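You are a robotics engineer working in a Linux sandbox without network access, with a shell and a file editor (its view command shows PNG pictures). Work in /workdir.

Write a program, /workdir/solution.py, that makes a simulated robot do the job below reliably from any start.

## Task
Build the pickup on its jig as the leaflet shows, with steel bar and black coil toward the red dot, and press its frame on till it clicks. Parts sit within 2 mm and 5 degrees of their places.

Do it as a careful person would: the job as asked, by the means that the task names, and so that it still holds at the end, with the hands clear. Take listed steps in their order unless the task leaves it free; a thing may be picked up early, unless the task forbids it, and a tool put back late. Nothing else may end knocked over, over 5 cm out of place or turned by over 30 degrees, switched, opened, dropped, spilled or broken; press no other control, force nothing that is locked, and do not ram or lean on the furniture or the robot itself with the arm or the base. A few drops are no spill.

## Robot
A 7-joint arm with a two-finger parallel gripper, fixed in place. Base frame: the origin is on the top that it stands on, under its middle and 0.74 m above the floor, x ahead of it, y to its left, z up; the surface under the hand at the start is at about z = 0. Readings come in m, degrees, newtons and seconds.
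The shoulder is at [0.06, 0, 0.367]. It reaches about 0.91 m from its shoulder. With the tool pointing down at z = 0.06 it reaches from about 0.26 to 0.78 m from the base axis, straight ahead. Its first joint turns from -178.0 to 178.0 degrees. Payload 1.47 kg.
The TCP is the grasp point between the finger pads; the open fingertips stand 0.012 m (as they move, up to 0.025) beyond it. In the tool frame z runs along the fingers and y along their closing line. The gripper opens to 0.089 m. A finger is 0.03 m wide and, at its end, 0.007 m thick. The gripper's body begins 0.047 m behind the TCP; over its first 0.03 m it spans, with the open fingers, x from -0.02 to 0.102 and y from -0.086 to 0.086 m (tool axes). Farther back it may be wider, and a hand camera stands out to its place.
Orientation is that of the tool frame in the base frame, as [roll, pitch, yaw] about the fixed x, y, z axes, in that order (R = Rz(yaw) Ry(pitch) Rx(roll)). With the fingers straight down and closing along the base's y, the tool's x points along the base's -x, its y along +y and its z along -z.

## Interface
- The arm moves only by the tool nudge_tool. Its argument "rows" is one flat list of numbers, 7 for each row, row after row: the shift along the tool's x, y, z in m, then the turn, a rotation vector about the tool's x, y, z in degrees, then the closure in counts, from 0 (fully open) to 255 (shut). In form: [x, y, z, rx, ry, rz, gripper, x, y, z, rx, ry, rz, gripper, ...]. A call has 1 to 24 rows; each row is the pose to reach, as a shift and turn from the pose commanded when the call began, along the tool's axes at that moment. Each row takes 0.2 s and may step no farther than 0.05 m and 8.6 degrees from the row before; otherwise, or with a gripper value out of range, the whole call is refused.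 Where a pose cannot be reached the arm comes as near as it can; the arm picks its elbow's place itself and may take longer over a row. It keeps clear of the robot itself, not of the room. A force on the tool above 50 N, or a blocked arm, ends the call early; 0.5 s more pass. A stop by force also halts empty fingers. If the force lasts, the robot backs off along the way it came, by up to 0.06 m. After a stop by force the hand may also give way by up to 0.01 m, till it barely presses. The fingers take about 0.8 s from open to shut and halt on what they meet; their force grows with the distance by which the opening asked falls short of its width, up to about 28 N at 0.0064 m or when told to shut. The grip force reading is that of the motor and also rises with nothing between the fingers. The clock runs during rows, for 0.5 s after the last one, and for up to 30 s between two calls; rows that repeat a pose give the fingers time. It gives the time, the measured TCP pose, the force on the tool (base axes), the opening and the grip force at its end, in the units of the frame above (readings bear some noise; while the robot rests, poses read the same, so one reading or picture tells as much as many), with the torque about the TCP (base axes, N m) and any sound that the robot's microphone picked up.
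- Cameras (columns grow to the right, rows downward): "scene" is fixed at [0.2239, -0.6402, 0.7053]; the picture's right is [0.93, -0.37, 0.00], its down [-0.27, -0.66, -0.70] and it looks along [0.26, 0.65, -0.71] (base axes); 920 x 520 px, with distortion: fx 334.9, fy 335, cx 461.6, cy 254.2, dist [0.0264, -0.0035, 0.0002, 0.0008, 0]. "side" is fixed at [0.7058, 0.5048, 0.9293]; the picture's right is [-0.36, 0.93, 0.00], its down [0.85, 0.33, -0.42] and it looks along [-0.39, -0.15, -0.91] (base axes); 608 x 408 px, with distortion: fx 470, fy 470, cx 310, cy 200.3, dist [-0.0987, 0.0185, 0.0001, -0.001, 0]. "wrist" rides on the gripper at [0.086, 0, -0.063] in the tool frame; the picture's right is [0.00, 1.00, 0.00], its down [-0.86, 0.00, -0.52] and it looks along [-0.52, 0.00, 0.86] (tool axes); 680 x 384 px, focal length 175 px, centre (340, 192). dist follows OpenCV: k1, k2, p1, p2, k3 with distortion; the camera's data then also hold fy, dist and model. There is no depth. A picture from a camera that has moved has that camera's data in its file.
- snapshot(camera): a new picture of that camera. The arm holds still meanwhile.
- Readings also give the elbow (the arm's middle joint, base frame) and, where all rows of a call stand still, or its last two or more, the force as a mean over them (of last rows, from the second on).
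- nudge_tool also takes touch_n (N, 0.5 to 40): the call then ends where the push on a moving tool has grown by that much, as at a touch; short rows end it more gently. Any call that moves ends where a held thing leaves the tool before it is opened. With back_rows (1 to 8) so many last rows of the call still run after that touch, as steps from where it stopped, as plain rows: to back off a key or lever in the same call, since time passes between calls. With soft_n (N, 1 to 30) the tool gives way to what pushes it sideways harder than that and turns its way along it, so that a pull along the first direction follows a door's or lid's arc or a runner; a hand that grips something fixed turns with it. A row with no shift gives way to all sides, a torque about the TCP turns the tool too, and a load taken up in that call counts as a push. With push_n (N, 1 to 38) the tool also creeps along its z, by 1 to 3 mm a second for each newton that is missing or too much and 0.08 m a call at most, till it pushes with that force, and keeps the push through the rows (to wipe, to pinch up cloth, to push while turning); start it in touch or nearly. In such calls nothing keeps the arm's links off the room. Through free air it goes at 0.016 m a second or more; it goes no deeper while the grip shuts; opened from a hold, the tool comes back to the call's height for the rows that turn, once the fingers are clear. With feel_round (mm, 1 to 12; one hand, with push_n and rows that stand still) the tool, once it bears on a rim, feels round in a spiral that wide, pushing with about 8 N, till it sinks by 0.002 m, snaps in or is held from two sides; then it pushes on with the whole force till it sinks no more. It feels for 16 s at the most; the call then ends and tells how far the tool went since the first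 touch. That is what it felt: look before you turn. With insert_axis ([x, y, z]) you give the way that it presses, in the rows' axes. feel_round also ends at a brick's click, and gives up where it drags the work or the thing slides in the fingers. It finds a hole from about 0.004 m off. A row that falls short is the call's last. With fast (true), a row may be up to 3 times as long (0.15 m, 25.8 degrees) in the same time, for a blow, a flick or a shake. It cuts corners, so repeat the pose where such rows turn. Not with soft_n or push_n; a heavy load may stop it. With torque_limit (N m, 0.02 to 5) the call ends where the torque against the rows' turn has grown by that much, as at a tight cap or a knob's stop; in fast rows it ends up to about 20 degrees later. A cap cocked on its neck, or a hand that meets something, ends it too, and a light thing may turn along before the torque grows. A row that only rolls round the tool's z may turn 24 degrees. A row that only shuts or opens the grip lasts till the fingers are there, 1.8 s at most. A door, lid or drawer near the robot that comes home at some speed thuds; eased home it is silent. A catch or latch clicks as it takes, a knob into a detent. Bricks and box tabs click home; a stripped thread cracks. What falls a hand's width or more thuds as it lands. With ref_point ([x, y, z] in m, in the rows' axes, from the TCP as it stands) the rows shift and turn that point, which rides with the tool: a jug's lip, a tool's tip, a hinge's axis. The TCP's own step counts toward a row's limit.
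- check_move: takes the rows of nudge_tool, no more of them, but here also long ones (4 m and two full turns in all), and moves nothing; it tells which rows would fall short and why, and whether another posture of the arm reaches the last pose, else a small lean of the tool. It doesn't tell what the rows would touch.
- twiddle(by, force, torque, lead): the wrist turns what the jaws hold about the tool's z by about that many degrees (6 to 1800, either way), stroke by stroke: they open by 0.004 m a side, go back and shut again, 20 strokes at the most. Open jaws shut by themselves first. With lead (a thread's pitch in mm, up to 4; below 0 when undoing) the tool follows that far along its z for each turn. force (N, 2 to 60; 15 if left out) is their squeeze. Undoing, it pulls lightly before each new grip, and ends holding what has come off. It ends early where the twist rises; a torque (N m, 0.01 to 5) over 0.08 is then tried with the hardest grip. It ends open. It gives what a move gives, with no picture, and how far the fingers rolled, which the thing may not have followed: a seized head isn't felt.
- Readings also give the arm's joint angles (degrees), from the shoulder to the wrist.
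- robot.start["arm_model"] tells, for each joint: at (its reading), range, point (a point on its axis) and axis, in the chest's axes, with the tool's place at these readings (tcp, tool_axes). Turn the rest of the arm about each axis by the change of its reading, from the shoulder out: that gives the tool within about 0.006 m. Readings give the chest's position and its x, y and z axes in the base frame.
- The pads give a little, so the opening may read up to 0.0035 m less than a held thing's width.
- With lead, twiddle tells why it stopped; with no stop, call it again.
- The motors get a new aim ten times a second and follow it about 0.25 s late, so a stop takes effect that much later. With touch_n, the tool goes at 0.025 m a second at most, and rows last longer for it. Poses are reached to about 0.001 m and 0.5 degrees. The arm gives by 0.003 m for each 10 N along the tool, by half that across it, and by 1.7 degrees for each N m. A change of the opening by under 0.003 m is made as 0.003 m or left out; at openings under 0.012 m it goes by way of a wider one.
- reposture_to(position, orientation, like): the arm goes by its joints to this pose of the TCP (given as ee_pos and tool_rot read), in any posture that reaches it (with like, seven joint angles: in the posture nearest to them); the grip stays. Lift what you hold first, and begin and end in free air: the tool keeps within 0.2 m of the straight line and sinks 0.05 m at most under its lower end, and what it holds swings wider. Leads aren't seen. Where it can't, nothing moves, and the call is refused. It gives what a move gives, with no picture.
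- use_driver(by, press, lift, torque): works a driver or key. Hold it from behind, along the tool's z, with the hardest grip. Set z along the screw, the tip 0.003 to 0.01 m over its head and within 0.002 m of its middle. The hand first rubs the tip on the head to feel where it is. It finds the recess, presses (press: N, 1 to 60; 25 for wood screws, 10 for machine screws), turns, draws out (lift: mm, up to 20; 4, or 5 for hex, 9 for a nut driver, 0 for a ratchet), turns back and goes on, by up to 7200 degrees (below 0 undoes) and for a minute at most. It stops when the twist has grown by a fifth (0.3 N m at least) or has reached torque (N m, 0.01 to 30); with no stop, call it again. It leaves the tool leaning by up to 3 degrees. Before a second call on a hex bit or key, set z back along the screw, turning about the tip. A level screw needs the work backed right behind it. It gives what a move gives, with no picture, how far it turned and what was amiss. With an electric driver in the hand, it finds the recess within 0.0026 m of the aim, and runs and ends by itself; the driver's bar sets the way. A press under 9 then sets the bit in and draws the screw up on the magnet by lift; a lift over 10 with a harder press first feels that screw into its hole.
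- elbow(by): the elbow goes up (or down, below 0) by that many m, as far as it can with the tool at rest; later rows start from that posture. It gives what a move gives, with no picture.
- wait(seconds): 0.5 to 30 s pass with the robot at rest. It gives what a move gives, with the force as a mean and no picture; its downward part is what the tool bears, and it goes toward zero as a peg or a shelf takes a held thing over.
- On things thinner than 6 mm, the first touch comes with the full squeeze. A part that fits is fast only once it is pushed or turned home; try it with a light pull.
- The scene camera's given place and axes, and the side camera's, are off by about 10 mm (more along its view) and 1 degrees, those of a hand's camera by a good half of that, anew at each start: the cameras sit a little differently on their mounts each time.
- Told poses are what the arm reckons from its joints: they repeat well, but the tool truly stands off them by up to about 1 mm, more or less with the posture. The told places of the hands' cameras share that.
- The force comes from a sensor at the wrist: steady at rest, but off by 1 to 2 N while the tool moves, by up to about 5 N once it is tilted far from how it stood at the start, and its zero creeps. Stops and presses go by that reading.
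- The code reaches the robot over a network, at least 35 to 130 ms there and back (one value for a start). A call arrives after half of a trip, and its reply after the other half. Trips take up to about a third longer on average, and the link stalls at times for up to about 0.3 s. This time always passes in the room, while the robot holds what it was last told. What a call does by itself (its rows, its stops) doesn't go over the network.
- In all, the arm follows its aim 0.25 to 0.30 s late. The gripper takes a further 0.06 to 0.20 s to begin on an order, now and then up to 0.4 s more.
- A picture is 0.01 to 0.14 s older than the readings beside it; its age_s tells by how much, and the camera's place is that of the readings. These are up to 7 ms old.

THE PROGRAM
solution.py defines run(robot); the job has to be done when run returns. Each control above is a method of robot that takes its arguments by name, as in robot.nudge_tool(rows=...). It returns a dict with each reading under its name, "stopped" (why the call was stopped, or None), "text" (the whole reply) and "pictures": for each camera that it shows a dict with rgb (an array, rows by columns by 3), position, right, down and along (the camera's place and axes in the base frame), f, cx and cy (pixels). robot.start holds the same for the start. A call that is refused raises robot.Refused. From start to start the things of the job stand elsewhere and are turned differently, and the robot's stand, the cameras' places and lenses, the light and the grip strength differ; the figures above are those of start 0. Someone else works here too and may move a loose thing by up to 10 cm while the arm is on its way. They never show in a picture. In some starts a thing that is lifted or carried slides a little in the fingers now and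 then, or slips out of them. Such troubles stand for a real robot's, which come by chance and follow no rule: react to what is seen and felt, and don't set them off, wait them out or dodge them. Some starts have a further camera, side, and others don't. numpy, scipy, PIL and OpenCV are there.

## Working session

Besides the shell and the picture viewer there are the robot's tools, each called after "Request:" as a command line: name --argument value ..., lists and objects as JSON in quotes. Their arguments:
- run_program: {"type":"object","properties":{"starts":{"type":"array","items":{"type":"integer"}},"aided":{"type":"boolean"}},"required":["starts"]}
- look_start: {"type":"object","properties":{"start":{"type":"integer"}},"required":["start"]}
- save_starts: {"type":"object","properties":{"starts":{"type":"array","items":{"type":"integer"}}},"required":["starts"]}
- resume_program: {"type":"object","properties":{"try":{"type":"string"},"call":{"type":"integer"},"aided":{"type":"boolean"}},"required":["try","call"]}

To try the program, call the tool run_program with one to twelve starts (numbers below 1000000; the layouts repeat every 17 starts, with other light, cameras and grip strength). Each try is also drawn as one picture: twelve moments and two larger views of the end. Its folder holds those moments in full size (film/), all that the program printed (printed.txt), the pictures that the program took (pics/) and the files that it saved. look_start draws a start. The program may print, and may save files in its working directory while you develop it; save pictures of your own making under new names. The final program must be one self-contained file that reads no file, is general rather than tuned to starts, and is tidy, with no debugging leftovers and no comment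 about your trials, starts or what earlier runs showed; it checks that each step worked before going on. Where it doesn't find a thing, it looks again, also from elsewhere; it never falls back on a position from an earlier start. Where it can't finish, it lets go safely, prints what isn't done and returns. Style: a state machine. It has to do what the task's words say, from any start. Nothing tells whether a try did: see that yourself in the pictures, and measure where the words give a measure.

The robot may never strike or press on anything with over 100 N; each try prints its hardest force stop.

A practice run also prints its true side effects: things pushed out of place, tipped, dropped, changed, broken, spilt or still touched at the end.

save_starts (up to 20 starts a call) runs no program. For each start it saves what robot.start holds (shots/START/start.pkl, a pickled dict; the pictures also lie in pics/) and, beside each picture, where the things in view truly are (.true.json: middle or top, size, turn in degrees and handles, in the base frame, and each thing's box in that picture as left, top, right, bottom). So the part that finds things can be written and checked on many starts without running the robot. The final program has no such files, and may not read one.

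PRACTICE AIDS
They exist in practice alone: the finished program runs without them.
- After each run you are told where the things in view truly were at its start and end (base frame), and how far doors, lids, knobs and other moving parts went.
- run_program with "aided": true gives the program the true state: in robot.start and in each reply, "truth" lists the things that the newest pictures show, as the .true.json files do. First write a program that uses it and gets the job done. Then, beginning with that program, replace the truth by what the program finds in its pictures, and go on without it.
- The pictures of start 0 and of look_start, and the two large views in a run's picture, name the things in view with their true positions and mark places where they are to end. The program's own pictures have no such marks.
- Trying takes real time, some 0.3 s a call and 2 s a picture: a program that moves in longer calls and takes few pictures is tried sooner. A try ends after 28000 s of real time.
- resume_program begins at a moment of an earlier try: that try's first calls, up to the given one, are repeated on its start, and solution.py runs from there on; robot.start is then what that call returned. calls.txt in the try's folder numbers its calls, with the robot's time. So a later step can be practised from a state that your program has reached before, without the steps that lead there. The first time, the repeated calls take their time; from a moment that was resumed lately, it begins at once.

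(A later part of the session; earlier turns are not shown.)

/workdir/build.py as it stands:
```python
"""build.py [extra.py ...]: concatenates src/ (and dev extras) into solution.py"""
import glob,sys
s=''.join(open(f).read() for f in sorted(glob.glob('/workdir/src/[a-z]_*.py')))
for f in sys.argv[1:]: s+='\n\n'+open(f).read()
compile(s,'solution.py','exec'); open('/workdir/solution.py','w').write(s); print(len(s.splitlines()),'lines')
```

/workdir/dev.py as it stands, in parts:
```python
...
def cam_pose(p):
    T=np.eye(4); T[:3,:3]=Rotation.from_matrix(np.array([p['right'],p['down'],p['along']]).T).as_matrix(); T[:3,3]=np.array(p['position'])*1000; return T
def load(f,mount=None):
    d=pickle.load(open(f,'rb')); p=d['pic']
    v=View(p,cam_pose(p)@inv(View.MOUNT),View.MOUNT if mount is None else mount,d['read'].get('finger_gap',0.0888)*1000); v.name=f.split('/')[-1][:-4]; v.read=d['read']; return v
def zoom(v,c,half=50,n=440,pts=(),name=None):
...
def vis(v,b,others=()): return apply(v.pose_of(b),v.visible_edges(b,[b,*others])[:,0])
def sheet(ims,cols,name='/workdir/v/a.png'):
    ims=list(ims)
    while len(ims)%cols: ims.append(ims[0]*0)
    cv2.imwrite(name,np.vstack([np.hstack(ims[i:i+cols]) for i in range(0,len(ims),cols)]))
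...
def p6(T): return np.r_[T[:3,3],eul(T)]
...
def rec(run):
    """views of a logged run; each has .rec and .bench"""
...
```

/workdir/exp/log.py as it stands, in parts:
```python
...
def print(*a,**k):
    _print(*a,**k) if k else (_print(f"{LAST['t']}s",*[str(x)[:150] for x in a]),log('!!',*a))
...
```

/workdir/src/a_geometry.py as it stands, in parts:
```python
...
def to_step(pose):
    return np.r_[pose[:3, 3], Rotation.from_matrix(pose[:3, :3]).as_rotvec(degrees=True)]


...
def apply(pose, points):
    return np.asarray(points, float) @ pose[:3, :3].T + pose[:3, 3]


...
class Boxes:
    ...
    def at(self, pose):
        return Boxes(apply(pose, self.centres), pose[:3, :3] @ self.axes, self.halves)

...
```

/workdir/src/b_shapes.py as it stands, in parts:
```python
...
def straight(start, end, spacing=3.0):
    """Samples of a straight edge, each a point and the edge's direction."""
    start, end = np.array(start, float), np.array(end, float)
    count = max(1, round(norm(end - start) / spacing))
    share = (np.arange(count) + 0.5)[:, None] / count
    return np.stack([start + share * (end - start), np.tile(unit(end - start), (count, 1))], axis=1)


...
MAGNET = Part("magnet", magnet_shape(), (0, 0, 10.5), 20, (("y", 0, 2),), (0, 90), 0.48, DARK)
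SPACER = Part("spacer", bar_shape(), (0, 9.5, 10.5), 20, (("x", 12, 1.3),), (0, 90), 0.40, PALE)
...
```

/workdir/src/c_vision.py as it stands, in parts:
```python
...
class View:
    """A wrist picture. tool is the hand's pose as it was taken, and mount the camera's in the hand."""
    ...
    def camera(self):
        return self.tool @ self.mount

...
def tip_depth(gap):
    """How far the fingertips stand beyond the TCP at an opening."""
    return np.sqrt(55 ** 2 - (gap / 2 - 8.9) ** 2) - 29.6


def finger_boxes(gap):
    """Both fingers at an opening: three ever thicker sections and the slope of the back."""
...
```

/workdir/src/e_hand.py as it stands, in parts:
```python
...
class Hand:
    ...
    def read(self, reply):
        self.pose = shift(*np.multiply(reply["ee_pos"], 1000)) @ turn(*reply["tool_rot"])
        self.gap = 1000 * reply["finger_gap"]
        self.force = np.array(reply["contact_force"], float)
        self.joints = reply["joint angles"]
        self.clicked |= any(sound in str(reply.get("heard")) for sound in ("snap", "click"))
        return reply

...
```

View /workdir/runs/043_start138/film.png

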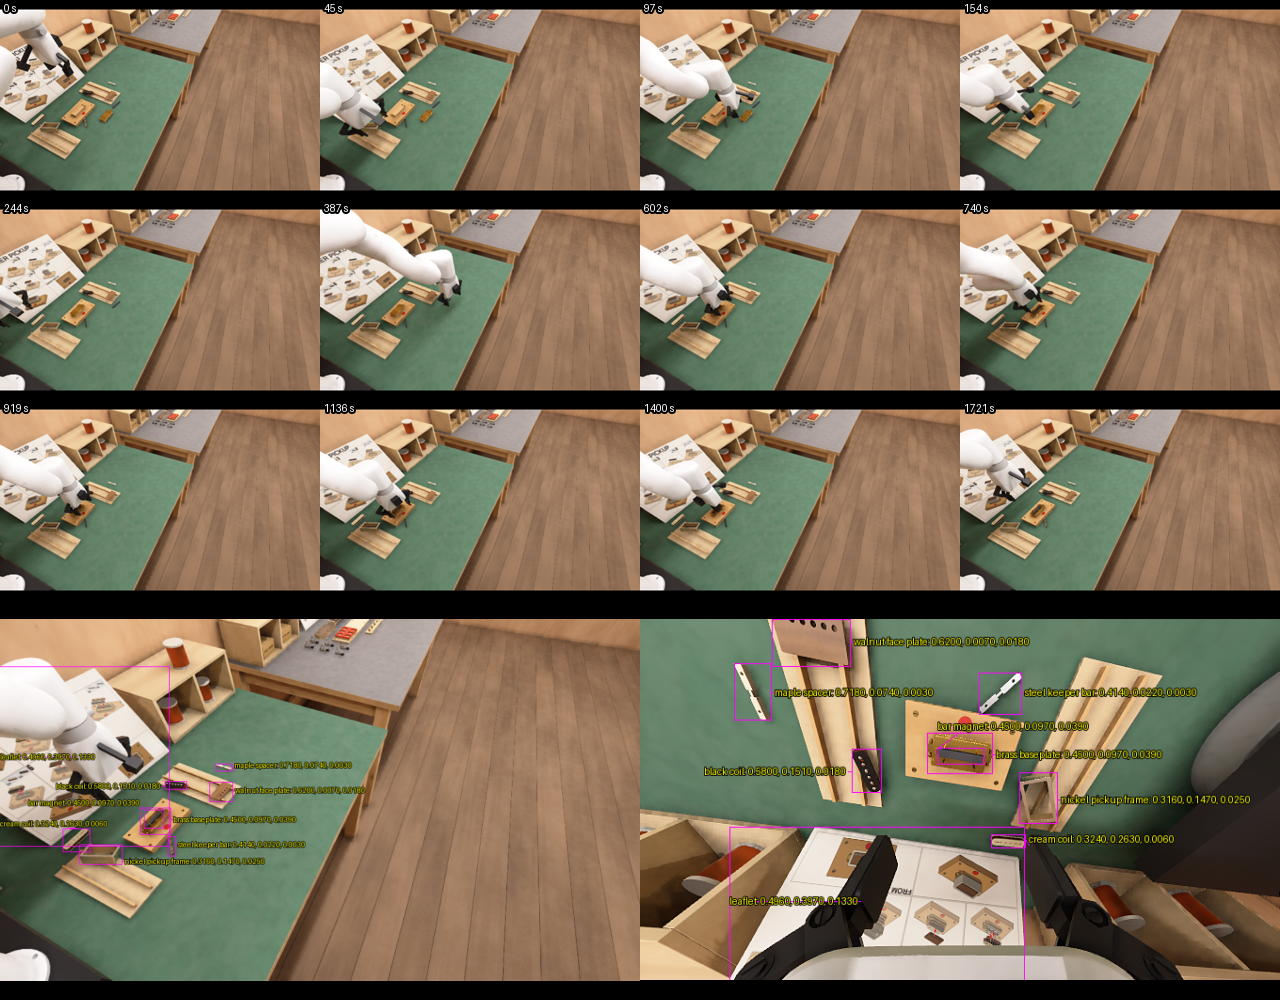

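```bash
cd /workdir && ls runs/043_start138/pics | head -8; ls runs/043_start138/pics | tail -4; cat runs/043_start138/pics/$(ls runs/043_start138/pics | grep json | sed -n 30p); echo; awk '{print $4}' runs/043_start138/calls.txt | sort | uniq -c; grep -v -E "^[0-9]+ [0-9.]+ s (nudge_tool|wait|snapshot|reposture_to)$" runs/043_start138/calls.txt | head -20; cat exp/log.py; cat dev.py
```

```text
000_scene.json
000_scene.png
000_side.json
000_side.png
000_wrist.json
000_wrist.png
006_wrist.json
006_wrist.png
993_wrist.json
993_wrist.png
997_wrist.json
997_wrist.png
{"position": [0.6196, 0.0736, 0.2332], "right": [1.0, -0.0033, -0.001], "down": [-0.0023, -0.8548, 0.5191], "along": [-0.0026, -0.5191, -0.8548], "f": 175.1, "cx": 340.0, "cy": 192.0, "age_s": 0.049}
    395 nudge_tool
     22 reposture_to
    237 snapshot
    570 wait
import pickle,time,traceback,warnings
warnings.simplefilter('ignore')
np.set_printoptions(precision=1,suppress=True,linewidth=170)
LOG=open('log.txt','w'); REC=[]; B=[None]; LAST={}
TN={BASEPLATE:'brass baseplate',MAGNET:'bar magnet',FRAME:'nickel pickup frame',FACE_PLATE:'walnut face plate',SPACER:'maple spacer',BLACK_COIL:'black coil',KEEPER:'steel keeper bar',CREAM_COIL:'cream coil'}
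def p6(T): return np.r_[T[:3,3],Rotation.from_matrix(T[:3,:3]).as_euler('xyz',degrees=True)]
def log(*a): print(*a,file=LOG,flush=True)
def _wrap(owner,name,after=None,before=None):
    f=owner[name] if isinstance(owner,dict) else getattr(owner,name)
    def g(*a,**k):
        if before: before(*a,**k)
        r=f(*a,**k)
        if after: after(r,*a,**k)
        return r
    g.__name__=name
    if isinstance(owner,dict): owner[name]=g
    else: setattr(owner,name,g)
def _read(r,h,reply):
    LAST['q']=reply.get('joint angles'); LAST['t']=reply.get('t'); LAST['n']=LAST.get('n',-1)+1
    if reply.get('heard'): log('   heard',reply['heard'])
    if reply.get('stopped'): log('   stop',reply['stopped'][:60],h.pose[:3,3],h.force)
    if 'short' in reply.get('text',''): log('   SHORT',[l for l in reply['text'].split('\n') if 'short' in l])
_wrap(Hand,'read',_read)
def _look(v,h):
    v.n=len(REC); LAST['n']+=1; b=B[0] and B[0].bench
    REC.append(dict(q=LAST['q'],told=v.told,mount=v.mount,gap=v.gap,f=v.focal,c=v.middle,state=LAST.get('state'),t=LAST['t'],png=cv2.imencode('.png',v.rgb)[1],
        held=B[0].held.pose if B[0].held else None,
        bench=b and dict(frame=b.frame,leaflet=b.leaflet,base=b.base,wood=b.wood,built=[STEPS.index(p) for p in b.built],loose={STEPS.index(p):x.pose for p,x in b.loose.items()})))
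_wrap(Hand,'look',_look)
for _n in 'look_out calibrate survey review inspect loosen take relay approach insert check press recover finish'.split():
    def _b(s,_n=_n):
        B[0]=s; LAST['state']=_n; log(f"[{LAST['t']}s c{LAST['n']} v{len(REC)}] {_n}",s.bench and s.part and s.part.name or '','q',np.round(LAST['q']).astype(int))
    _wrap(Builder,_n,before=_b)
def rel(P): return p6(inv(B[0].bench.frame)@P)
_wrap(Search,'find',lambda r,s,parts:log('   found',*[f'{p.name}:{rel(r[p].pose).round().astype(int).tolist() if p in r else None}' for p in parts]))
_wrap(Search,'examine',lambda r,s,p,g:log('   examine',round(r[0],2),rel(r[1].pose)))
_wrap(Bench,'is_seated',lambda r,b,p,P:norm(P[:2,3]-b.seat_of(p)[:2,3])<30 and log('   seated?',p.name,r,p6(inv(b.seat_of(p))@P)))
_wrap(globals(),'plan_transfer',lambda r,b,p,**k:log('   plan',p.name,r and (r.spot is None or rel(r.spot),round(r.grip.width,1),r.grip.play,p6(r.grip.tool),'tilt',round(180-tilt_of(b.loose[p].pose@r.grip.tool)))))
_wrap(globals(),'find_in_hand',lambda r,p,P,v:log('   in hand',round(r[1],2),r[0].pose[:3,3]-P[:3,3],to_step(inv(P)@r[0].pose)[3:],'base',rel(B[0].bench.base)[[0,1,5]]))
_wrap(globals(),'presence',lambda r,p,*a:log('   presence',p.name,round(r,2)))
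_wrap(globals(),'adjust',lambda r,bodies,views,*a,**k:LAST['state'] in('take','calibrate') and log('   share',(100*r).round().astype(int)))
_wrap(Hand,'unwind',lambda r,h,g:log('   unwound',np.round(h.joints).astype(int),norm(to_step(inv(g)@h.pose)).round()),lambda h,g:log('   unwind',np.round(h.joints).astype(int),'held' if B[0].held else ''))
_wrap(Builder,'sight_seat',lambda r,s,p:LAST.update(goal=r))
_wrap(Hand,'rise',lambda r,h,d,*a,**k:'soft_n' in k and log('   insert',h.pose[:3,3]-LAST['goal'][:3,3],h.force,round(h.gap,1)))
_wrap(Hand,'open_to',lambda r,h,g:LAST['state']=='take' and g==B[0].transfer.grip.closing and log('   gap',round(h.gap,1),h.force))
_wrap(Hand,'line_to',lambda r,h,*a,**k:k.get('stride')==1.0 and 'touch_n' not in k and log('     bear',round(h.pose[2,3]-tip_depth(h.gap),1),round(h.gap,1),h.force))
_wrap(globals(),'plan_dragging',lambda r,b,p:log('   drag',r and (p6(inv(b.loose[p].pose)@r[0]),inv(b.frame)[:3,:3]@r[1][:3,3])))
_wrap(Hand,'line_to',lambda r,h,*a,**k:'push_n' in k and log('     dragged',h.pose[:3,3]-a[0][:3,3],h.force))
_wrap(Search,'candidates',lambda r,s,p,**k:k and log('   faint',[(round(float(m),2),rel(x.pose).round().astype(int).tolist()) for m,x in r[:3]]))
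Builder.SETBACKS=12
_print=print
def print(*a,**k):
    _print(*a,**k) if k else (_print(f"{LAST['t']}s",*[str(x)[:150] for x in a]),log('!!',*a))
def run(robot):
    t0=time.time()
    try: Builder(robot).run()
    except Exception: _print(traceback.format_exc()[-900:]); log(traceback.format_exc())
    finally: pickle.dump(REC,open('rec.pkl','wb')); _print('views',len(REC),'real',round(time.time()-t0),'cpu',round(time.process_time()))
"""dev helpers: load the sources as one namespace, load recorded views"""
import glob,pickle,os,sys
for _f in sorted(glob.glob('/workdir/src/[a-z]_*.py')): exec(compile(open(_f).read(),_f,'exec'))
np.set_printoptions(precision=2,suppress=True,linewidth=170)
NAMES=dict(baseplate='brass baseplate',magnet='bar magnet',frame='nickel pickup frame',plate='walnut face plate',spacer='maple spacer',black='black coil',keeper='steel keeper bar',cream='cream coil')
DS=sorted(glob.glob('/workdir/runs/00[789]_*'),key=lambda d:int(d.split('start')[1])%17)
def cam_pose(p):
    T=np.eye(4); T[:3,:3]=Rotation.from_matrix(np.array([p['right'],p['down'],p['along']]).T).as_matrix(); T[:3,3]=np.array(p['position'])*1000; return T
def load(f,mount=None):
    d=pickle.load(open(f,'rb')); p=d['pic']
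    v=View(p,cam_pose(p)@inv(View.MOUNT),View.MOUNT if mount is None else mount,d['read'].get('finger_gap',0.0888)*1000); v.name=f.split('/')[-1][:-4]; v.read=d['read']; return v
def zoom(v,c,half=50,n=440,pts=(),name=None):
    C=v.camera; a=np.array(c)-C[:3,3]; d=norm(a); a/=d
    r=unit(C[:3,0]-a*(a@C[:3,0])); dn=np.cross(a,r)
    U,V=np.meshgrid(np.linspace(-half,half,n),np.linspace(-half,half,n))
    im=sample(v.rgb,v.project(C[:3,3]+a*d+U[...,None]*r+V[...,None]*dn),cv2.INTER_CUBIC)[...,::-1].copy()
    for P,col in zip(pts,[(255,0,255),(255,255,0),(0,255,0),(0,0,255)]*4):
        Q=P-C[:3,3]; q=(np.c_[Q@r,Q@dn]/(Q@a)[:,None]*d+half)/(2*half)*(n-1)
        for x in q:
            if abs(x).max()<5000: cv2.circle(im,(int(x[0]*16),int(x[1]*16)),14,col,-1,cv2.LINE_AA,4)
    cv2.putText(im,name or getattr(v,'name',''),(5,15),0,0.5,(0,255,255),1)
    return im
def vis(v,b,others=()): return apply(v.pose_of(b),v.visible_edges(b,[b,*others])[:,0])
def sheet(ims,cols,name='/workdir/v/a.png'):
    ims=list(ims)
    while len(ims)%cols: ims.append(ims[0]*0)
    cv2.imwrite(name,np.vstack([np.hstack(ims[i:i+cols]) for i in range(0,len(ims),cols)]))
def ortho(v,T,z,x0,x1,y0,y1,S=10):
    X,Y=np.meshgrid(np.arange(x0,x1,1/S),np.arange(y1,y0,-1/S))
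    return sample(v.rgb,v.project(apply(T,np.stack([X,Y,0*X+z],-1))),cv2.INTER_CUBIC)[...,::-1].copy()
def eul(T): return Rotation.from_matrix(T[:3,:3]).as_euler('xyz',degrees=True)
def p6(T): return np.r_[T[:3,3],eul(T)]
def parfit(fn,par,cases,free=None,reaches=(3,2,1.5,1.2,1.2,1.2)):
    """cases: (body,views,others). alternates pose fit and parameter fit"""
    par=dict(par); free=free or list(par)
    for reach in reaches:
        sh=fn(**par); H=np.eye(len(free))/4; g=np.zeros(len(free)); D=[]
        for k in free:
            e=fn(**{**par,k:par[k]+1e-4}).edges
            if len(e)!=len(sh.edges): e=2*sh.edges-fn(**{**par,k:par[k]-1e-4}).edges
            D.append((e[:,0]-sh.edges[:,0])/1e-4)
        tagged=Shape(sh.size,sh.edges,sh.boxes); res=[]
        for b,V,others in cases:
            b.shape=sh
            if any(b.slack): adjust([b,*others],V,reaches=(reach,reach))
            for v in V:
                pose=v.pose_of(b); E=sh.edges
                sight=unit(apply(inv(pose),v.camera[:3,3])-E[:,0])
                P=apply(pose,E[:,0]); ok=((E[:,2:]@sight[...,None]).max((1,2))>0.12)&v.shows(P,[b,*others])
                if not ok.any(): continue
                P=P[ok]; n,off,c=v.find_edges(P,E[ok,1]@pose[:3,:3].T,reach)
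                Jm=np.array([((v.project(P+1e-3*d[ok]@pose[:3,:3].T)-v.project(P))*n).sum(1)/1e-3 for d in D]).T
                w=np.clip((c-3)/14,0,1)/(1+(4*off/reach)**2)/.16
                H+=Jm.T@(Jm*w[:,None]); g+=Jm.T@(w*off); res.append(off[c>8])
        for k,x in zip(free,np.linalg.solve(H,g)): par[k]+=x
    print({k:round(float(par[k]),2) for k in free},'mad',np.median(np.abs(np.concatenate(res))).round(3))
    return par
def loadd(f):
    d=pickle.load(open(f,'rb')); v=View(dict(rgb=d['rgb'],f=d['f'],cx=d['c'][0],cy=d['c'][1]),d['told'],d['mount'],d['gap']); v.tool=d['tool']; v.name=f.split('/')[-1][:-4]
    v.bodies=[Body(Shape(s,e,Boxes(**b)),p,held=h) for e,b,s,p,h in d['bodies']]; return v
def show(files,half=60,n=440,cols=4):
    ims=[]
    for f in files:
        v=loadd(f); c=apply(v.pose_of(v.bodies[0]),(0,0,3))
        ims.append(zoom(v,c,half,n,[vis(v,b,v.bodies) for b in v.bodies]))
    sheet(ims,cols)
cal=pickle.load(open('/workdir/cal.pkl','rb'))
PN=dict(baseplate=BASEPLATE,magnet=MAGNET,frame=FRAME,plate=FACE_PLATE,spacer=SPACER,black=BLACK_COIL,keeper=KEEPER,cream=CREAM_COIL)
def truth_of(V):
    T={}
    for v in V:
        for t in v.read.get('truth',[]): T[t['name']]=t
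    return T
def leaf_of(d):
    T=pickle.load(open(d+'/truth.pkl','rb')); T=T['T'] if isinstance(T,dict) else T[0]
    return T.get('leaflet')
def rec(run):
    """views of a logged run; each has .rec and .bench"""
    d=run if os.path.isdir(str(run)) else sorted(glob.glob(f'/workdir/runs/{run}*'))[0]
    out=[]
    for n,r in enumerate(pickle.load(open(d+'/rec.pkl','rb'))):
        v=View(dict(rgb=cv2.imdecode(r['png'],1),f=r['f'],cx=r['c'][0],cy=r['c'][1]),r['told'],r['mount'],r['gap']); v.rec=r; v.name=f"{n} {r['state']}"; v.bench=None
        if r['bench']:
            q=r['bench']; b=Bench(q['frame']); b.leaflet=q['leaflet']; b.base=q['base']; b.wood=q['wood']; b.built=[STEPS[i] for i in q['built']]; b.loose={STEPS[i]:Body(STEPS[i].shape,P) for i,P in q['loose'].items()}; v.bench=b
        out.append(v)
    return out
def logged(first=23,last=999): return [f[:-8] for f in sorted(glob.glob('/workdir/runs/*/rec.pkl')) if first<=int(f.split('/')[-2][:3])<=last]
```

```bash
cd /workdir && export OMP_NUM_THREADS=1 && cat > t24.py <<'E'
from dev import *
import json,re
d=sys.argv[1]; c=np.array(eval(sys.argv[2]),float); lo,hi=eval(sys.argv[3]); half=float(sys.argv[4]) if len(sys.argv)>4 else 55
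times={int(l.split()[0]):l.split()[1] for l in open(d+'/calls.txt')}
ims=[]
for f in sorted(glob.glob(d+'/pics/*_wrist.json'),key=lambda f:int(f.split('/')[-1].split('_')[0])):
    n=int(f.split('/')[-1].split('_')[0])
    if not lo<=n<=hi: continue
    p=json.load(open(f)); p['rgb']=cv2.imread(f[:-4]+'png')[...,::-1].copy()
    v=View(p,cam_pose(p)@inv(View.MOUNT),View.MOUNT,88.)
    if norm(v.camera[:3,3]-c)<float(sys.argv[5]): ims.append(zoom(v,c,half,300,name=f'{n} {times.get(n-1)}s'))
print(len(ims)); sheet(ims[:30],6)
E
python3 t24.py runs/043_start138 "(450,97,42)" "(250,760)" 55 150; python3 build.py exp/log.py
```

```text
35
2007 lines
```

View /workdir/v/a.png

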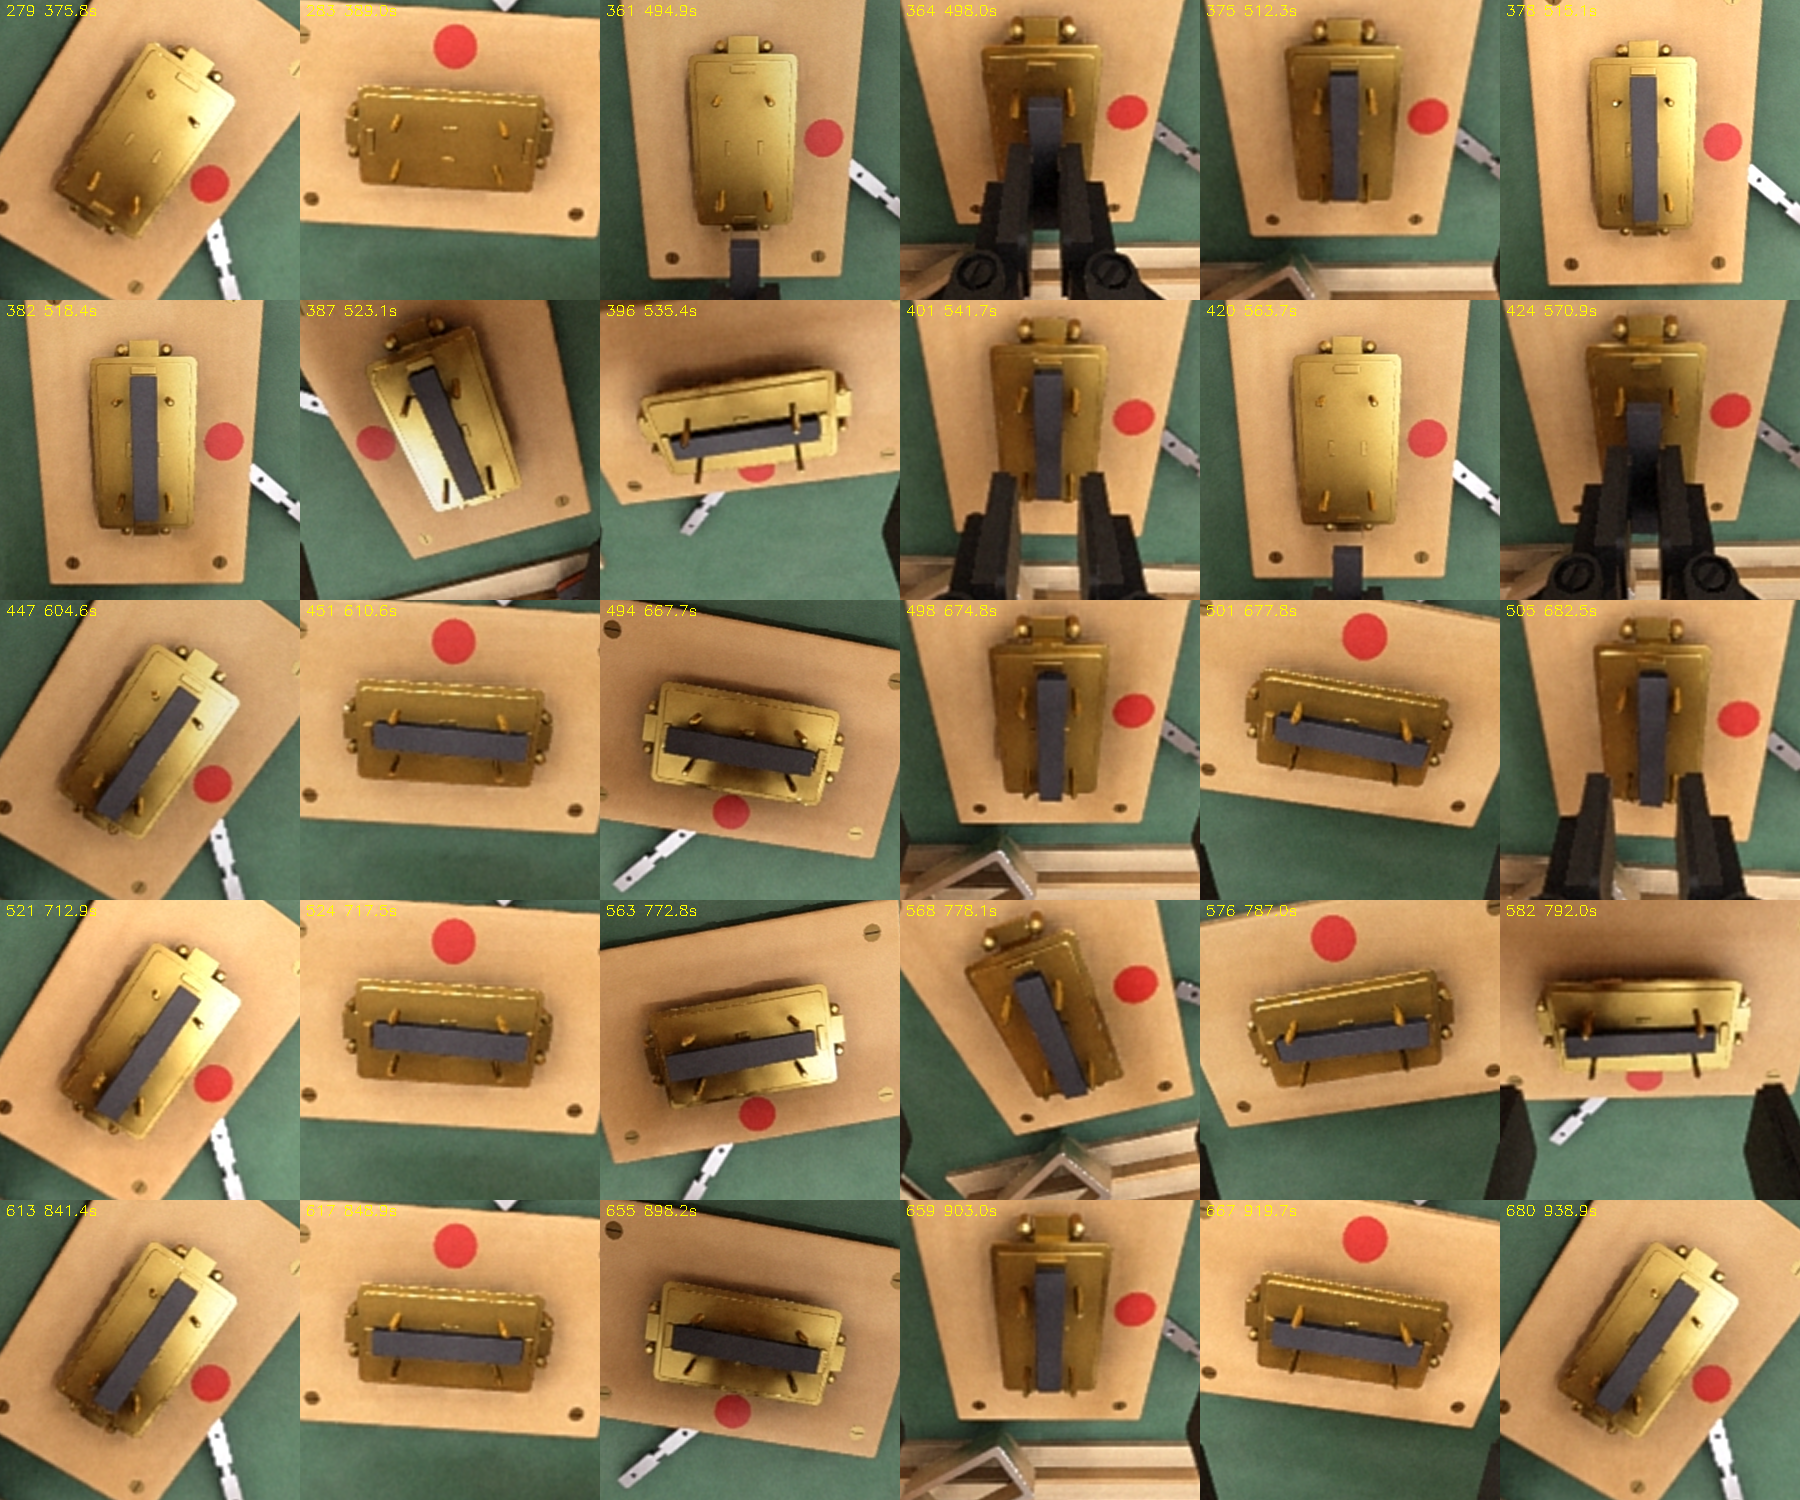

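Request:
run_program --starts '[138]' --aided false

```text
start 138: the program ran to its end; ended at 1839 s after 1278 calls; force stops 0; side effects: none; picture: runs/044_start138/film.png
truly, at the start (base frame, m): brass baseplate middle [0.495, -0.053, 0.014], turned -2.0 degrees; bar magnet middle [0.585, -0.055, 0.003], turned -11.0 degrees; steel keeper bar middle [0.414, 0.022, 0.003], turned -130.0 degrees; maple spacer middle [0.718, 0.074, 0.003], turned -86.0 degrees; black coil middle [0.58, 0.151, 0.018], turned 104.0 degrees; cream coil middle [0.324, 0.263, 0.006], turned 2.0 degrees; walnut face plate middle [0.62, 0.007, 0.018], turned 0.0 degrees; nickel pickup frame middle [0.316, 0.147, 0.025], turned 119.0 degrees; leaflet middle [0.496, 0.397, 0.133], turned -2.0 degrees
truly, at the end (base frame, m): brass baseplate middle [0.45, 0.097, 0.039], turned 0.0 degrees; bar magnet middle [0.451, 0.097, 0.039], turned 0.0 degrees; steel keeper bar middle [0.419, 0.01, 0.004], turned -58.0 degrees; maple spacer middle [0.451, 0.107, 0.039], turned -180.0 degrees; black coil middle [0.58, 0.151, 0.018], turned 104.0 degrees; cream coil middle [0.324, 0.263, 0.006], turned 2.0 degrees; walnut face plate middle [0.62, 0.007, 0.018], turned 2.0 degrees; nickel pickup frame middle [0.316, 0.147, 0.025], turned 119.0 degrees; leaflet middle [0.496, 0.397, 0.133], turned -2.0 degrees
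188.8s Setback in 'take': the magnet has been moved
379.7s Setback in 'take': the fingers aren't holding the magnet
381.8s Setback in 'recover': stopped in row 3: the held thing left the tool; the commanded pose is now the measured one
542.4s Setback in 'take': the fingers aren't holding the magnet
725.6s Setback in 'take': the fingers aren't holding the magnet
727.7s Setback in 'recover': stopped in row 3: the held thing left the tool; the commanded pose is now the measured one
916.4s Setback in 'approach': stopped in row 7: the held thing left the tool; the commanded pose is now the measured one
1263.0s Setback in 'approach': stopped in row 9: the held thing left the tool; the commanded pose is now the measured one
1406.9s Setback in 'take': the fingers aren't holding the spacer
1410.1s Setback in 'recover': stopped in row 3: the held thing left the tool; the commanded pose is now the measured one
1555.0s Setback in 'relay': stopped in row 7: the held thing left the tool; the commanded pose is now the measured one
1835.5s Setback in 'relay': stopped in row 4: the held thing left the tool; the commanded pose is now the measured one
1835.5s Not done: the steel bar isn't in its seat; the cream coil isn't in its seat; the black coil isn't in its seat; the face plate isn't in its seat; the f
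views 206 real 1138 cpu 114
```

```bash
cd /workdir && grep -v -E "bear |unwind|unwound" runs/044_start138/log.txt | cut -c1-200 | sed -n 1,190p
```

```text
[0.0s c0 v0] look_out  q [  97  -46  -73  125  -45   77 -137]
[6.8s c5 v1] calibrate baseplate q [  0 -53   0 151   0  57   0]
   share [94]
   share [95]
[73.0s c54 v13] survey baseplate q [  8  28 -10 106   7  46 -96]
   presence baseplate -0.93
   found baseplate:[45, -150, 0, -1, 0, -2] magnet:[135, -152, 0, 1, 0, 169] spacer:[269, -23, 0, -12, 0, 94] steel bar:[-36, -76, 0, -9, 1, 50] cream coil:[-126, 166, 0, 1, 0, 2] black coil:[133, 54,
[73.0s c54 v13] inspect baseplate q [  8  28 -10 106   7  46 -96]
   examine 0.81 [  44.5 -149.8    0.3   -0.3   -0.5  177.6]
   plan baseplate (True, 42, 4.0, array([  0. ,   0. ,  27.1, 180. ,   0. ,   0. ]), 'tilt', 0)
[98.2s c66 v16] take baseplate q [ 39  29 -39 135  40  28  47]
   share [80]
   gap 42.0 [ 0.1 -0.3  0.1]
[124.7s c87 v17] approach baseplate q [ 17  31 -20 133  31  20 -27]
[124.7s c87 v17] insert baseplate q [ 17  31 -20 133  31  20 -27]
   in hand 0.97 [-0.   0.4  1. ] [-1.  -0.4 -0.3] base [ 0. -0.  0.]
   insert [ 0.3  0.3 -0.8] [-1.  -0.6  6.5] 42.0
[150.0s c108 v18] check baseplate q [ 41  20 -24 142  25  22  -6]
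   presence baseplate 0.96
   seated? baseplate True [0.2 0.4 0.  0.1 0.7 0.2]
[154.9s c114 v20] inspect magnet q [ 46  13 -25 154  22  15   1]
   examine 0.51 [ 134.2 -152.5    0.4   -4.1   -0.5  169.1]
   plan magnet (True, 10, 4.0, array([  0. ,   0. ,  27.3, 180. ,   0. ,   0. ]), 'tilt', 0)
[178.6s c130 v23] take magnet q [-18  38  13 109 -14  35 165]
   share [64]
!! Setback in 'take': the magnet has been moved
[188.8s c136 v24] recover magnet q [-43  45  38 112 -44  39  34]
[194.3s c139 v24] survey magnet q [-48  37  44 113 -37  44  29]
   presence magnet 0.02
   found magnet:[135, -152, 1, 2, 0, 170] spacer:[269, -22, 0, 9, 1, -86] steel bar:[-38, -75, 0, -7, 0, -130] cream coil:[-126, 166, 0, 3, 0, 2] black coil:[133, 54, 11, -21, 5, 104] face plate:[169,
[264.7s c192 v36] inspect magnet q [  8  28 -10 106   7  46 -96]
   examine 0.7 [ 134.4 -153.     0.3   -1.    -0.3  -10.9]
   plan magnet (array([  25., -160.,    0.,   -0.,    0.,   -0.]), 58, 4.5, array([ -0. ,   0. ,  22.9, 180. ,   0. ,  90. ]), 'tilt', 0)
[291.7s c205 v39] take magnet q [ 42  50 -52 112  56  47 118]
   share [84]
   gap 57.9 [ 0.3 -0.1  0.7]
[327.5s c230 v40] relay magnet q [ -5  40  -1 114   0  27 -86]
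   stop stopped in row 19: the force on the tool changed by as much  [474.4 -64.   23.1] [-0.1  0.   0.6]
[338.8s c236 v40] inspect magnet q [-11  25   2 139  -4  17 -96]
   examine 0.68 [  26.  -160.7    0.4   -1.1    0.1 -179.7]
   plan magnet (True, 10, 4.0, array([  0. ,   0. ,  27.3, 180. ,   0. ,   0. ]), 'tilt', 0)
[353.8s c248 v43] take magnet q [ 22  22 -24 140  24  21  58]
   share [82]
   gap 0.0 [0.4 0.  3.2]
!! Setback in 'take': the fingers aren't holding the magnet
[379.7s c268 v44] recover magnet q [  0  31  -7 137  15  13 -20]
   stop stopped in row 3: the held thing left the tool; the commande [473.6 -64.5  48.2] [0.3 0.1 0.2]
!! Setback in 'recover': stopped in row 3: the held thing left the tool; the commanded pose is now the measured one
[381.8s c270 v44] recover magnet q [  2  27  -8 138  14  16 -19]
[387.2s c273 v44] survey magnet q [  6  12 -14 140   6  28 -14]
   found magnet:[26, -162, 0, 7, 0, -180] spacer:[269, -22, 0, -12, 0, 94] steel bar:[-36, -76, 0, 5, 0, -130] cream coil:[-126, 165, 0, -5, 0, 3] black coil:[133, 54, 11, -22, 6, 104] face plate:[170
[448.9s c323 v56] inspect magnet q [  8  28 -11 106   7  46 -96]
   examine 0.6 [  25.8 -161.8    0.8    1.     0.1 -179.7]
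   plan magnet (array([  25., -160.,    0.,   -0.,    0.,   -0.]), 58, 4.5, array([ -0. ,   0. ,  22.9, 180. ,   0. ,  90. ]), 'tilt', 0)
[471.6s c335 v59] take magnet q [ 38  27 -39 138  40  26  45]
   share [82]
   gap 57.9 [0.3 0.  0.3]
[495.7s c355 v60] relay magnet q [ 30  34 -32 134  49  24  45]
   stop stopped in row 20: the force on the tool changed by as much  [473.2 -63.3  22.4] [ 0.2 -0.3  0.2]
[511.4s c362 v60] inspect magnet q [  -5   25   -3  139    4   16 -102]
   examine 0.68 [  24.7 -160.7    0.7    1.4   -0.2   -0.3]
   plan magnet (True, 10, 4.0, array([  0. ,   0. ,  27.3, 180. ,   0. ,   0. ]), 'tilt', 0)
[526.3s c374 v63] take magnet q [ 29  23 -30 139  30  23  53]
   share [80]
   gap 0.0 [ 0.4 -0.1  2.4]
!! Setback in 'take': the fingers aren't holding the magnet
[542.4s c385 v64] recover magnet q [  6  31 -11 136  25  14 -28]
[548.1s c388 v64] survey magnet q [ 15  13 -22 140  11  28 -17]
   found magnet:[24, -161, 1, 6, -1, 179] spacer:[269, -23, 0, 15, 1, -86] steel bar:[-37, -76, 0, 0, 0, -130] cream coil:[-127, 166, 0, -2, 0, -177] black coil:[134, 54, 11, -23, 5, 104] face plate:[
[610.2s c436 v76] inspect magnet q [  8  28 -10 106   7  46 -96]
   examine 0.71 [  24.2 -160.8    0.6   -2.8   -0.2  179.6]
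   plan magnet (array([  25., -160.,    0.,   -0.,    0.,   -0.]), 58, 4.5, array([ -0. ,   0. ,  22.9, 180. ,   0. ,  90. ]), 'tilt', 0)
[637.2s c448 v79] take magnet q [ 47  33 -51 137  54  32 112]
   share [76]
   gap 57.9 [-0.1 -0.2  0.3]
[670.0s c471 v80] relay magnet q [ -9  27   0 138   0  15  82]
   stop stopped in row 19: the force on the tool changed by as much  [473.5 -64.1  23.2] [0.2 0.1 0.9]
[685.6s c478 v80] inspect magnet q [-46  30  32 136 -43  23 -67]
   examine 0.69 [  24.4 -160.7    0.6    3.6    0.1   -0.4]
   plan magnet (True, 10, 4.0, array([  0. ,   0. ,  27.3, 180. ,   0. ,   0. ]), 'tilt', 0)
[700.4s c489 v83] take magnet q [-13  21   7 139  -7  21 100]
   share [79]
   gap 0.0 [0.2 0.  3. ]
!! Setback in 'take': the fingers aren't holding the magnet
[725.6s c508 v84] recover magnet q [-27  32  14 136 -29  15  14]
   stop stopped in row 3: the held thing left the tool; the commande [473.  -65.7  48.2] [0.  0.2 0. ]
!! Setback in 'recover': stopped in row 3: the held thing left the tool; the commanded pose is now the measured one
[727.7s c510 v84] recover magnet q [-30  28  17 137 -27  17  12]
[734.4s c514 v84] survey magnet q [-38  14  27 140 -13  29   1]
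   found magnet:[24, -163, 0, 7, 0, 180] spacer:[269, -22, 0, 9, 1, -86] steel bar:[-37, -75, -1, 7, 0, -130] cream coil:[-127, 167, 1, 6, 2, 3] black coil:[133, 55, 11, -25, 5, 105] face plate:[170, 
[795.6s c562 v96] inspect magnet q [  25   32  -30  106   21   48 -105]
   examine 0.7 [  23.7 -162.6    1.1   -1.6   -0.1  179.3]
   plan magnet (array([  25., -160.,    0.,   -0.,    0.,   -0.]), 58, 4.5, array([ -0. ,   0. ,  22.9, 180. ,   0. ,  90. ]), 'tilt', 0)
[830.2s c578 v99] take magnet q [ -6  20   0 139   0  20  95]
   share [85]
   gap 57.9 [0.  0.  0.1]
[855.1s c598 v100] relay magnet q [-10  27   0 138   0  15  81]
   stop stopped in row 19: the force on the tool changed by as much  [473.2 -63.5  23.8] [0.2 0.1 0.4]
[871.1s c605 v100] inspect magnet q [-47  31  33 136 -43  24 -67]
   examine 0.69 [  24.5 -160.6    0.1    4.5    0.1   -0.4]
   plan magnet (True, 10, 4.0, array([  0. ,   0. ,  27.3, 180. ,   0. ,   0. ]), 'tilt', 0)
[886.7s c617 v103] take magnet q [-14  21   8 139  -8  21 101]
   share [82]
   gap 10.5 [0.2 0.1 0.3]
[914.3s c638 v104] approach magnet q [-30  28  17 137 -28  18  12]
   stop stopped in row 7: the held thing left the tool; the commande [407.1  68.6  86.4] [0.2 0.4 0.1]
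!! Setback in 'approach': stopped in row 7: the held thing left the tool; the commanded pose is now the measured one
[916.4s c639 v104] recover magnet q [-20  14  26 152 -21  17  27]
[922.1s c643 v104] survey magnet q [-24   3  35 153  -4  24  15]
   found magnet:[-2, -79, 5, 86, 0, -8] spacer:[268, -22, -1, 3, -1, -87] steel bar:[-37, -76, 0, 9, 1, -131] cream coil:[-127, 167, 1, 6, 1, 3] black coil:[133, 54, 11, -22, 5, 103] face plate:[169, 
[978.7s c689 v116] inspect magnet q [  27   32  -32  106   22   48 -106]
   examine 0.64 [ -3.9 -79.1   4.9  90.9   0.2  -8.9]
   plan magnet (array([  25., -160.,    5.,   90.,    0.,    0.]), np.float64(6.0), 4.5, array([ 0. , 24.1,  3. , 90. ,  0. ,  0. ]), 'tilt', 1)
[1025.6s c712 v121] take magnet q [-28  19  27 145 -26  20 -77]
   share [89]
   gap 6.0 [-0.1  0.1  0. ]
[1055.9s c734 v122] relay magnet q [ -9  24   8 145 -12  12  19]
   stop stopped in row 19: the force on the tool changed by as much  [473.6 -67.3  30. ] [0.  0.2 0.7]
[1067.7s c740 v122] inspect magnet q [-22  24  11 139 -15  18   2]
   examine 0.73 [  25.2 -160.6    4.9   90.6    0.     0. ]
   plan magnet (array([  25. , -160. ,    3.1,   38. ,    0. ,   45. ]), np.float64(58.0), 4.5, array([  0. ,  17.9,  14.4,  90. , -90. ,   0. ]), 'tilt', 0)
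[1098.4s c761 v127] take magnet q [-14  21   4 138  -4  21  34]
   share [94]
   gap 57.9 [0.  0.1 0. ]
[1117.8s c774 v128] relay magnet q [ -8  28  -2 137   4  15  77]
   stop stopped in row 19: the force on the tool changed by as much  [470.2 -60.4  26.5] [-0.2  0.2  0.4]
[1131.6s c781 v128] inspect magnet q [ 78  71 -51 155   9 -27  90]
   examine 0.62 [  24.7 -157.7    0.     2.    -0.1   44.5]
   plan magnet (True, 10, 4.0, array([  0. ,   0. ,  27.3, 180. ,   0. ,   0. ]), 'tilt', 0)
[1164.0s c799 v131] take magnet q [-17  21   8 138  -9  21 -41]
   share [90]
   gap 9.9 [ 0.3 -0.1 -0.1]
[1188.4s c819 v132] approach magnet q [-17  27   7 138 -11  16 -44]
   presence baseplate 0.89
[1193.0s c823 v133] insert magnet q [  9  11   6 153  -5  17  20]
   in hand 0.8 [0.  0.4 0.8] [ 0.2  0.  -0.2] base [0.3 0.2 0.3]
   insert [ 0.6  0.3 -0.9] [-0.7 -0.3  4. ] 9.9
[1209.9s c835 v134] check magnet q [  8  16   6 143  -6  21  18]
   presence magnet 1.4
   seated? magnet True [1.1 0.4 0.7 0.8 0.3 0.5]
[1215.0s c841 v136] inspect spacer q [  9  10   7 155  -5  15  20]
   examine 0.76 [267.7 -21.6  -0.5  -1.2  -0.  -86.2]
   plan spacer (True, 58, 4.0, array([ -0. ,  12. ,  22.9, 180. ,   0. ,  90. ]), 'tilt', 0)
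[1234.2s c854 v139] take spacer q [ -6  58  19  73 -20  52 -62]
   share [89]
   gap 57.9 [ 0.2  0.2 -0.1]
[1260.5s c874 v140] approach spacer q [ 3 64  5 66 -5 51  5]
   stop stopped in row 9: the held thing left the tool; the commande [538.   66.5  82.3] [0.5 0.2 0. ]
!! Setback in 'approach': stopped in row 9: the held thing left the tool; the commanded pose is now the measured one
[1263.0s c875 v140] recover spacer q [-10  30  17 125 -18  28 -42]
[1267.2s c878 v140] survey spacer q [-13  23  21 125 -14  34 -45]
   presence spacer -0.62
   found spacer:[105, -71, 9, 95, 9, -179] steel bar:[-36, -75, 0, -13, 0, 49] cream coil:[-126, 166, 0, 2, 2, 3] black coil:[133, 54, 11, -20, 6, 103] face plate:[170, -90, 16, 2, -1, 2] frame:[-138,
[1324.8s c924 v152] inspect spacer q [  34   36  -41  105   30   51 -111]
   examine 0.63 [ 105.3  -70.5    7.9   93.     8.  -179.1]
   plan spacer (array([  25. , -160. ,    3.7,   90. ,    0. ,  180. ]), np.float64(6.0), 4.5, array([  -0. ,   24.1,    3. ,  -90. ,    0. , -180. ]), 'tilt', 9)
[1379.3s c952 v157] take spacer q [  4  30   0 123   0  28 -96]
   share [70]
   gap 0.0 [0.3 1.4 3.1]
!! Setback in 'take': the fingers aren't holding the spacer
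[1406.9s c972 v158] recover spacer q [ 21  37 -13 128  23   9 -12]
   stop stopped in row 3: the held thing left the tool; the commande [549.5  27.4  52. ] [ 0.4 -0.1 -0.2]
!! Setback in 'recover': stopped in row 3: the held thing left the tool; the commanded pose is now the measured one
[1410.1s c975 v158] recover spacer q [ 22  34 -15 129  22  11 -11]
[1416.2s c979 v158] survey spacer q [ 30  21 -24 132  14  22  -5]
   presence spacer 0.18
   found spacer:[105, -65, 8, 87, -7, 0] steel bar:[-36, -75, 0, 9, 0, -130] cream coil:[-126, 166, 0, 1, 0, 3] black coil:[133, 54, 11, -22, 5, 104] face plate:[170, -90, 16, 0, 0, 2] frame:[-139, 49
[1483.5s c1030 v170] inspect spacer q [  28   33  -34  105   24   49 -107]
   examine 0.65 [104.9 -65.3   8.3  87.8  -8.1  -0.2]
   plan spacer (array([  25. , -160. ,    3.8,   90. ,    0. ,    0. ]), np.float64(6.0), 4.5, array([ 11.5,  26.6,   3. ,  90. ,   0. , -24. ]), 'tilt', 16)
[1526.2s c1054 v175] take spacer q [ -5  31   7 121  -8  29  48]
   share [78]
   gap 6.0 [ 0.5 -0.1  0.2]
[1552.8s c1074 v176] relay spacer q [ -8  43  13 103 -12  52  13]
   stop stopped in row 7: the held thing left the tool; the commande [485.4 -67.   55.4] [ 0.5 -0.3 -0.1]
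!! Setback in 'relay': stopped in row 7: the held thing left the tool; the commanded pose is now the measured one
[1555.0s c1075 v176] recover spacer q [-19  38  12 112 -13  55   2]
[1560.2s c1078 v176] survey spacer q [-20  29  14 112 -10  64   0]
   presence spacer -0.71
   found spacer:[22, -163, 3, 82, 0, 3] steel bar:[-36, -75, 1, 14, 1, -130] cream coil:[-126, 166, 0, 3, 0, 2] black coil:[133, 53, 11, 21, -6, -76] face plate:[170, -91, 16, 0, 0, 2] frame:[-138, 50
[1617.5s c1123 v188] inspect spacer q [  32   35  -39  105   28   50 -110]
   examine 0.7 [  22.3 -163.     4.5   90.2    0.2    2.6]
   plan spacer (array([  25. , -160. ,    2.3,   37.3,    0. ,   45. ]), np.float64(58.0), 4.5, array([  0. ,  19.1,  14.4,  90. , -90. ,   0. ]), 'tilt', 0)
[1660.5s c1147 v193] take spacer q [ -2  20  -8 140   8  20 104]
   share [81]
   gap 57.9 [ 0.6 -0.3  0. ]
[1687.0s c1168 v194] relay spacer q [-10  28   0 138   3  15  74]
   stop stopped in row 18: the force on the tool changed by as much  [468.9 -59.8  27.2] [ 0.5  0.2 -0.2]
[1701.0s c1174 v194] inspect spacer q [ 78  71 -50 155  11 -28  89]
   examine 0.75 [  24.6 -157.9    0.2    2.3    0.1   45.2]
```

```bash
cd /workdir && python3 - <<'E'
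import glob,re
import numpy as np
rows=[]
for f in sorted(glob.glob('runs/0[234]*/log.txt')):
    L=open(f).read().split('\n'); plan=None; z=[]; ev=[]
    for l in L:
        if l.startswith('   plan'): plan=l
        m=re.match(r'   gap ([\d.]+) \[(.*)\]',l)
        if m and plan:
            w=re.search(r', (?:np.float64\()?([\d.]+)\)?, [\d.]+, array',plan)
            if w and float(w.group(1))<21:
                F=[float(x) for x in m.group(2).split()]
                ev.append((plan.split()[1][:3],float(w.group(1)),float(m.group(1)),F[2]))
        m=re.match(r'   in hand [\d.]+ \[(.*?)\]',l)
        if m: z.append(float(m.group(1).split()[2]))
    bad=[e for e in ev if e[2]<e[1]-4]
    if z: rows.append((f[5:-8],np.median(z),len(ev),bad))
print('median in-hand z over runs',np.percentile([r[1] for r in rows],[0,5,25,50,75,95,100]))
print('narrow grips',sum(r[2] for r in rows))
for r in rows:
    if r[3] or r[1]>0.55: print(r[0],round(r[1],2),r[2],r[3])
E
sed -n 246,272p runs/044_start138/calls.txt; ls exp
```

```text
median in-hand z over runs [-0.4  -0.26 -0.1   0.    0.1   0.22  0.8 ]
narrow grips 318
035_start91 0.1 6 [('(ar', 7.5, 0.0, 0.8)]
040_start16 0.2 4 [('mag', 10.0, 0.0, 0.3)]
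042_start123 -0.1 4 [('mag', 10.0, 0.0, 0.1), ('cre', 18.4, 0.0, 1.2)]
044_start138 0.8 9 [('mag', 10.0, 0.0, 3.2), ('mag', 10.0, 0.0, 2.4), ('mag', 10.0, 0.0, 3.0), ('spa', 6.0, 0.0, 3.1)]
246 352.7 s wait
247 353.8 s wait
248 353.9 s snapshot
249 356.0 s nudge_tool
250 359.2 s nudge_tool
251 360.4 s wait
252 361.5 s wait
253 361.6 s snapshot
254 362.7 s nudge_tool
255 363.8 s wait
256 364.9 s wait
257 366.0 s nudge_tool
258 367.1 s wait
259 368.2 s wait
260 369.0 s nudge_tool
261 370.1 s wait
262 371.0 s nudge_tool
263 372.1 s wait
264 373.2 s wait
265 376.0 s nudge_tool
266 377.1 s wait
267 378.3 s wait
268 379.7 s nudge_tool
269 380.8 s wait
270 381.8 s nudge_tool
271 382.9 s wait
272 385.4 s nudge_tool
diag9.py
drag.py
drop.py
log.py
mech.py
press.py
probe.py
servo.py
```

```bash
cd /workdir && export OMP_NUM_THREADS=1 && python3 - <<'E'
from dev import *
V=rec('044_start138')
ims=[]
for n in (23,39,43,63,83,103,131,157):
    v=V[n]; b=v.bench; part=SPACER if n==157 else MAGNET; body=b.loose[part]
    fb=finger_boxes(v.gap).at(v.tool)
    tip=tip_depth(v.gap); g=v.gap/2
    tips=np.concatenate([straight((-15,s*g,tip),(15,s*g,tip),2)[:,0] for s in (-1,1)]+[straight((15,s*g,tip),(15,s*(g+7),tip),1)[:,0] for s in (-1,1)])
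    ims.append(zoom(v,(body.centre+apply(v.tool,(0,0,tip)))/2,45,440,[vis(v,body),apply(v.tool,tips)]))
    print(n,v.gap,p6(v.tool),to_step(inv(View.MOUNT)@v.mount))
sheet(ims,4)
E
```

```text
23 17.7 [ 582.9  -57.    63.9 -179.7    0.   -11. ] [ 1.7   1.17 -6.07 -0.41 -0.14  0.27]
39 66.3 [583.7 -55.8  59.4 180.   -0.2  79.2] [ 1.7   1.17 -6.07 -0.41 -0.14  0.27]
43 18.0 [ 474.9  -63.8   63.6 -179.9    0.3    0. ] [ 1.7   1.17 -6.07 -0.41 -0.14  0.27]
63 18.0 [472.5 -64.4  62.9 179.6   0.   -0.4] [ 1.7   1.17 -6.07 -0.41 -0.14  0.27]
83 17.7 [472.9 -64.9  63.3 180.    0.   -0.7] [ 1.7   1.17 -6.07 -0.41 -0.14  0.27]
103 18.0 [ 472.9  -64.3   62.5 -179.9   -0.1   -0.6] [ 1.7   1.17 -6.07 -0.41 -0.14  0.27]
131 18.0 [ 473.5  -61.    64.  -179.9   -0.2   44.3] [ 1.7   1.17 -6.07 -0.41 -0.14  0.27]
157 14.7 [545.   32.2  67.8 177.2  -8.1   0.9] [ 1.7   1.17 -6.07 -0.41 -0.14  0.27]
```

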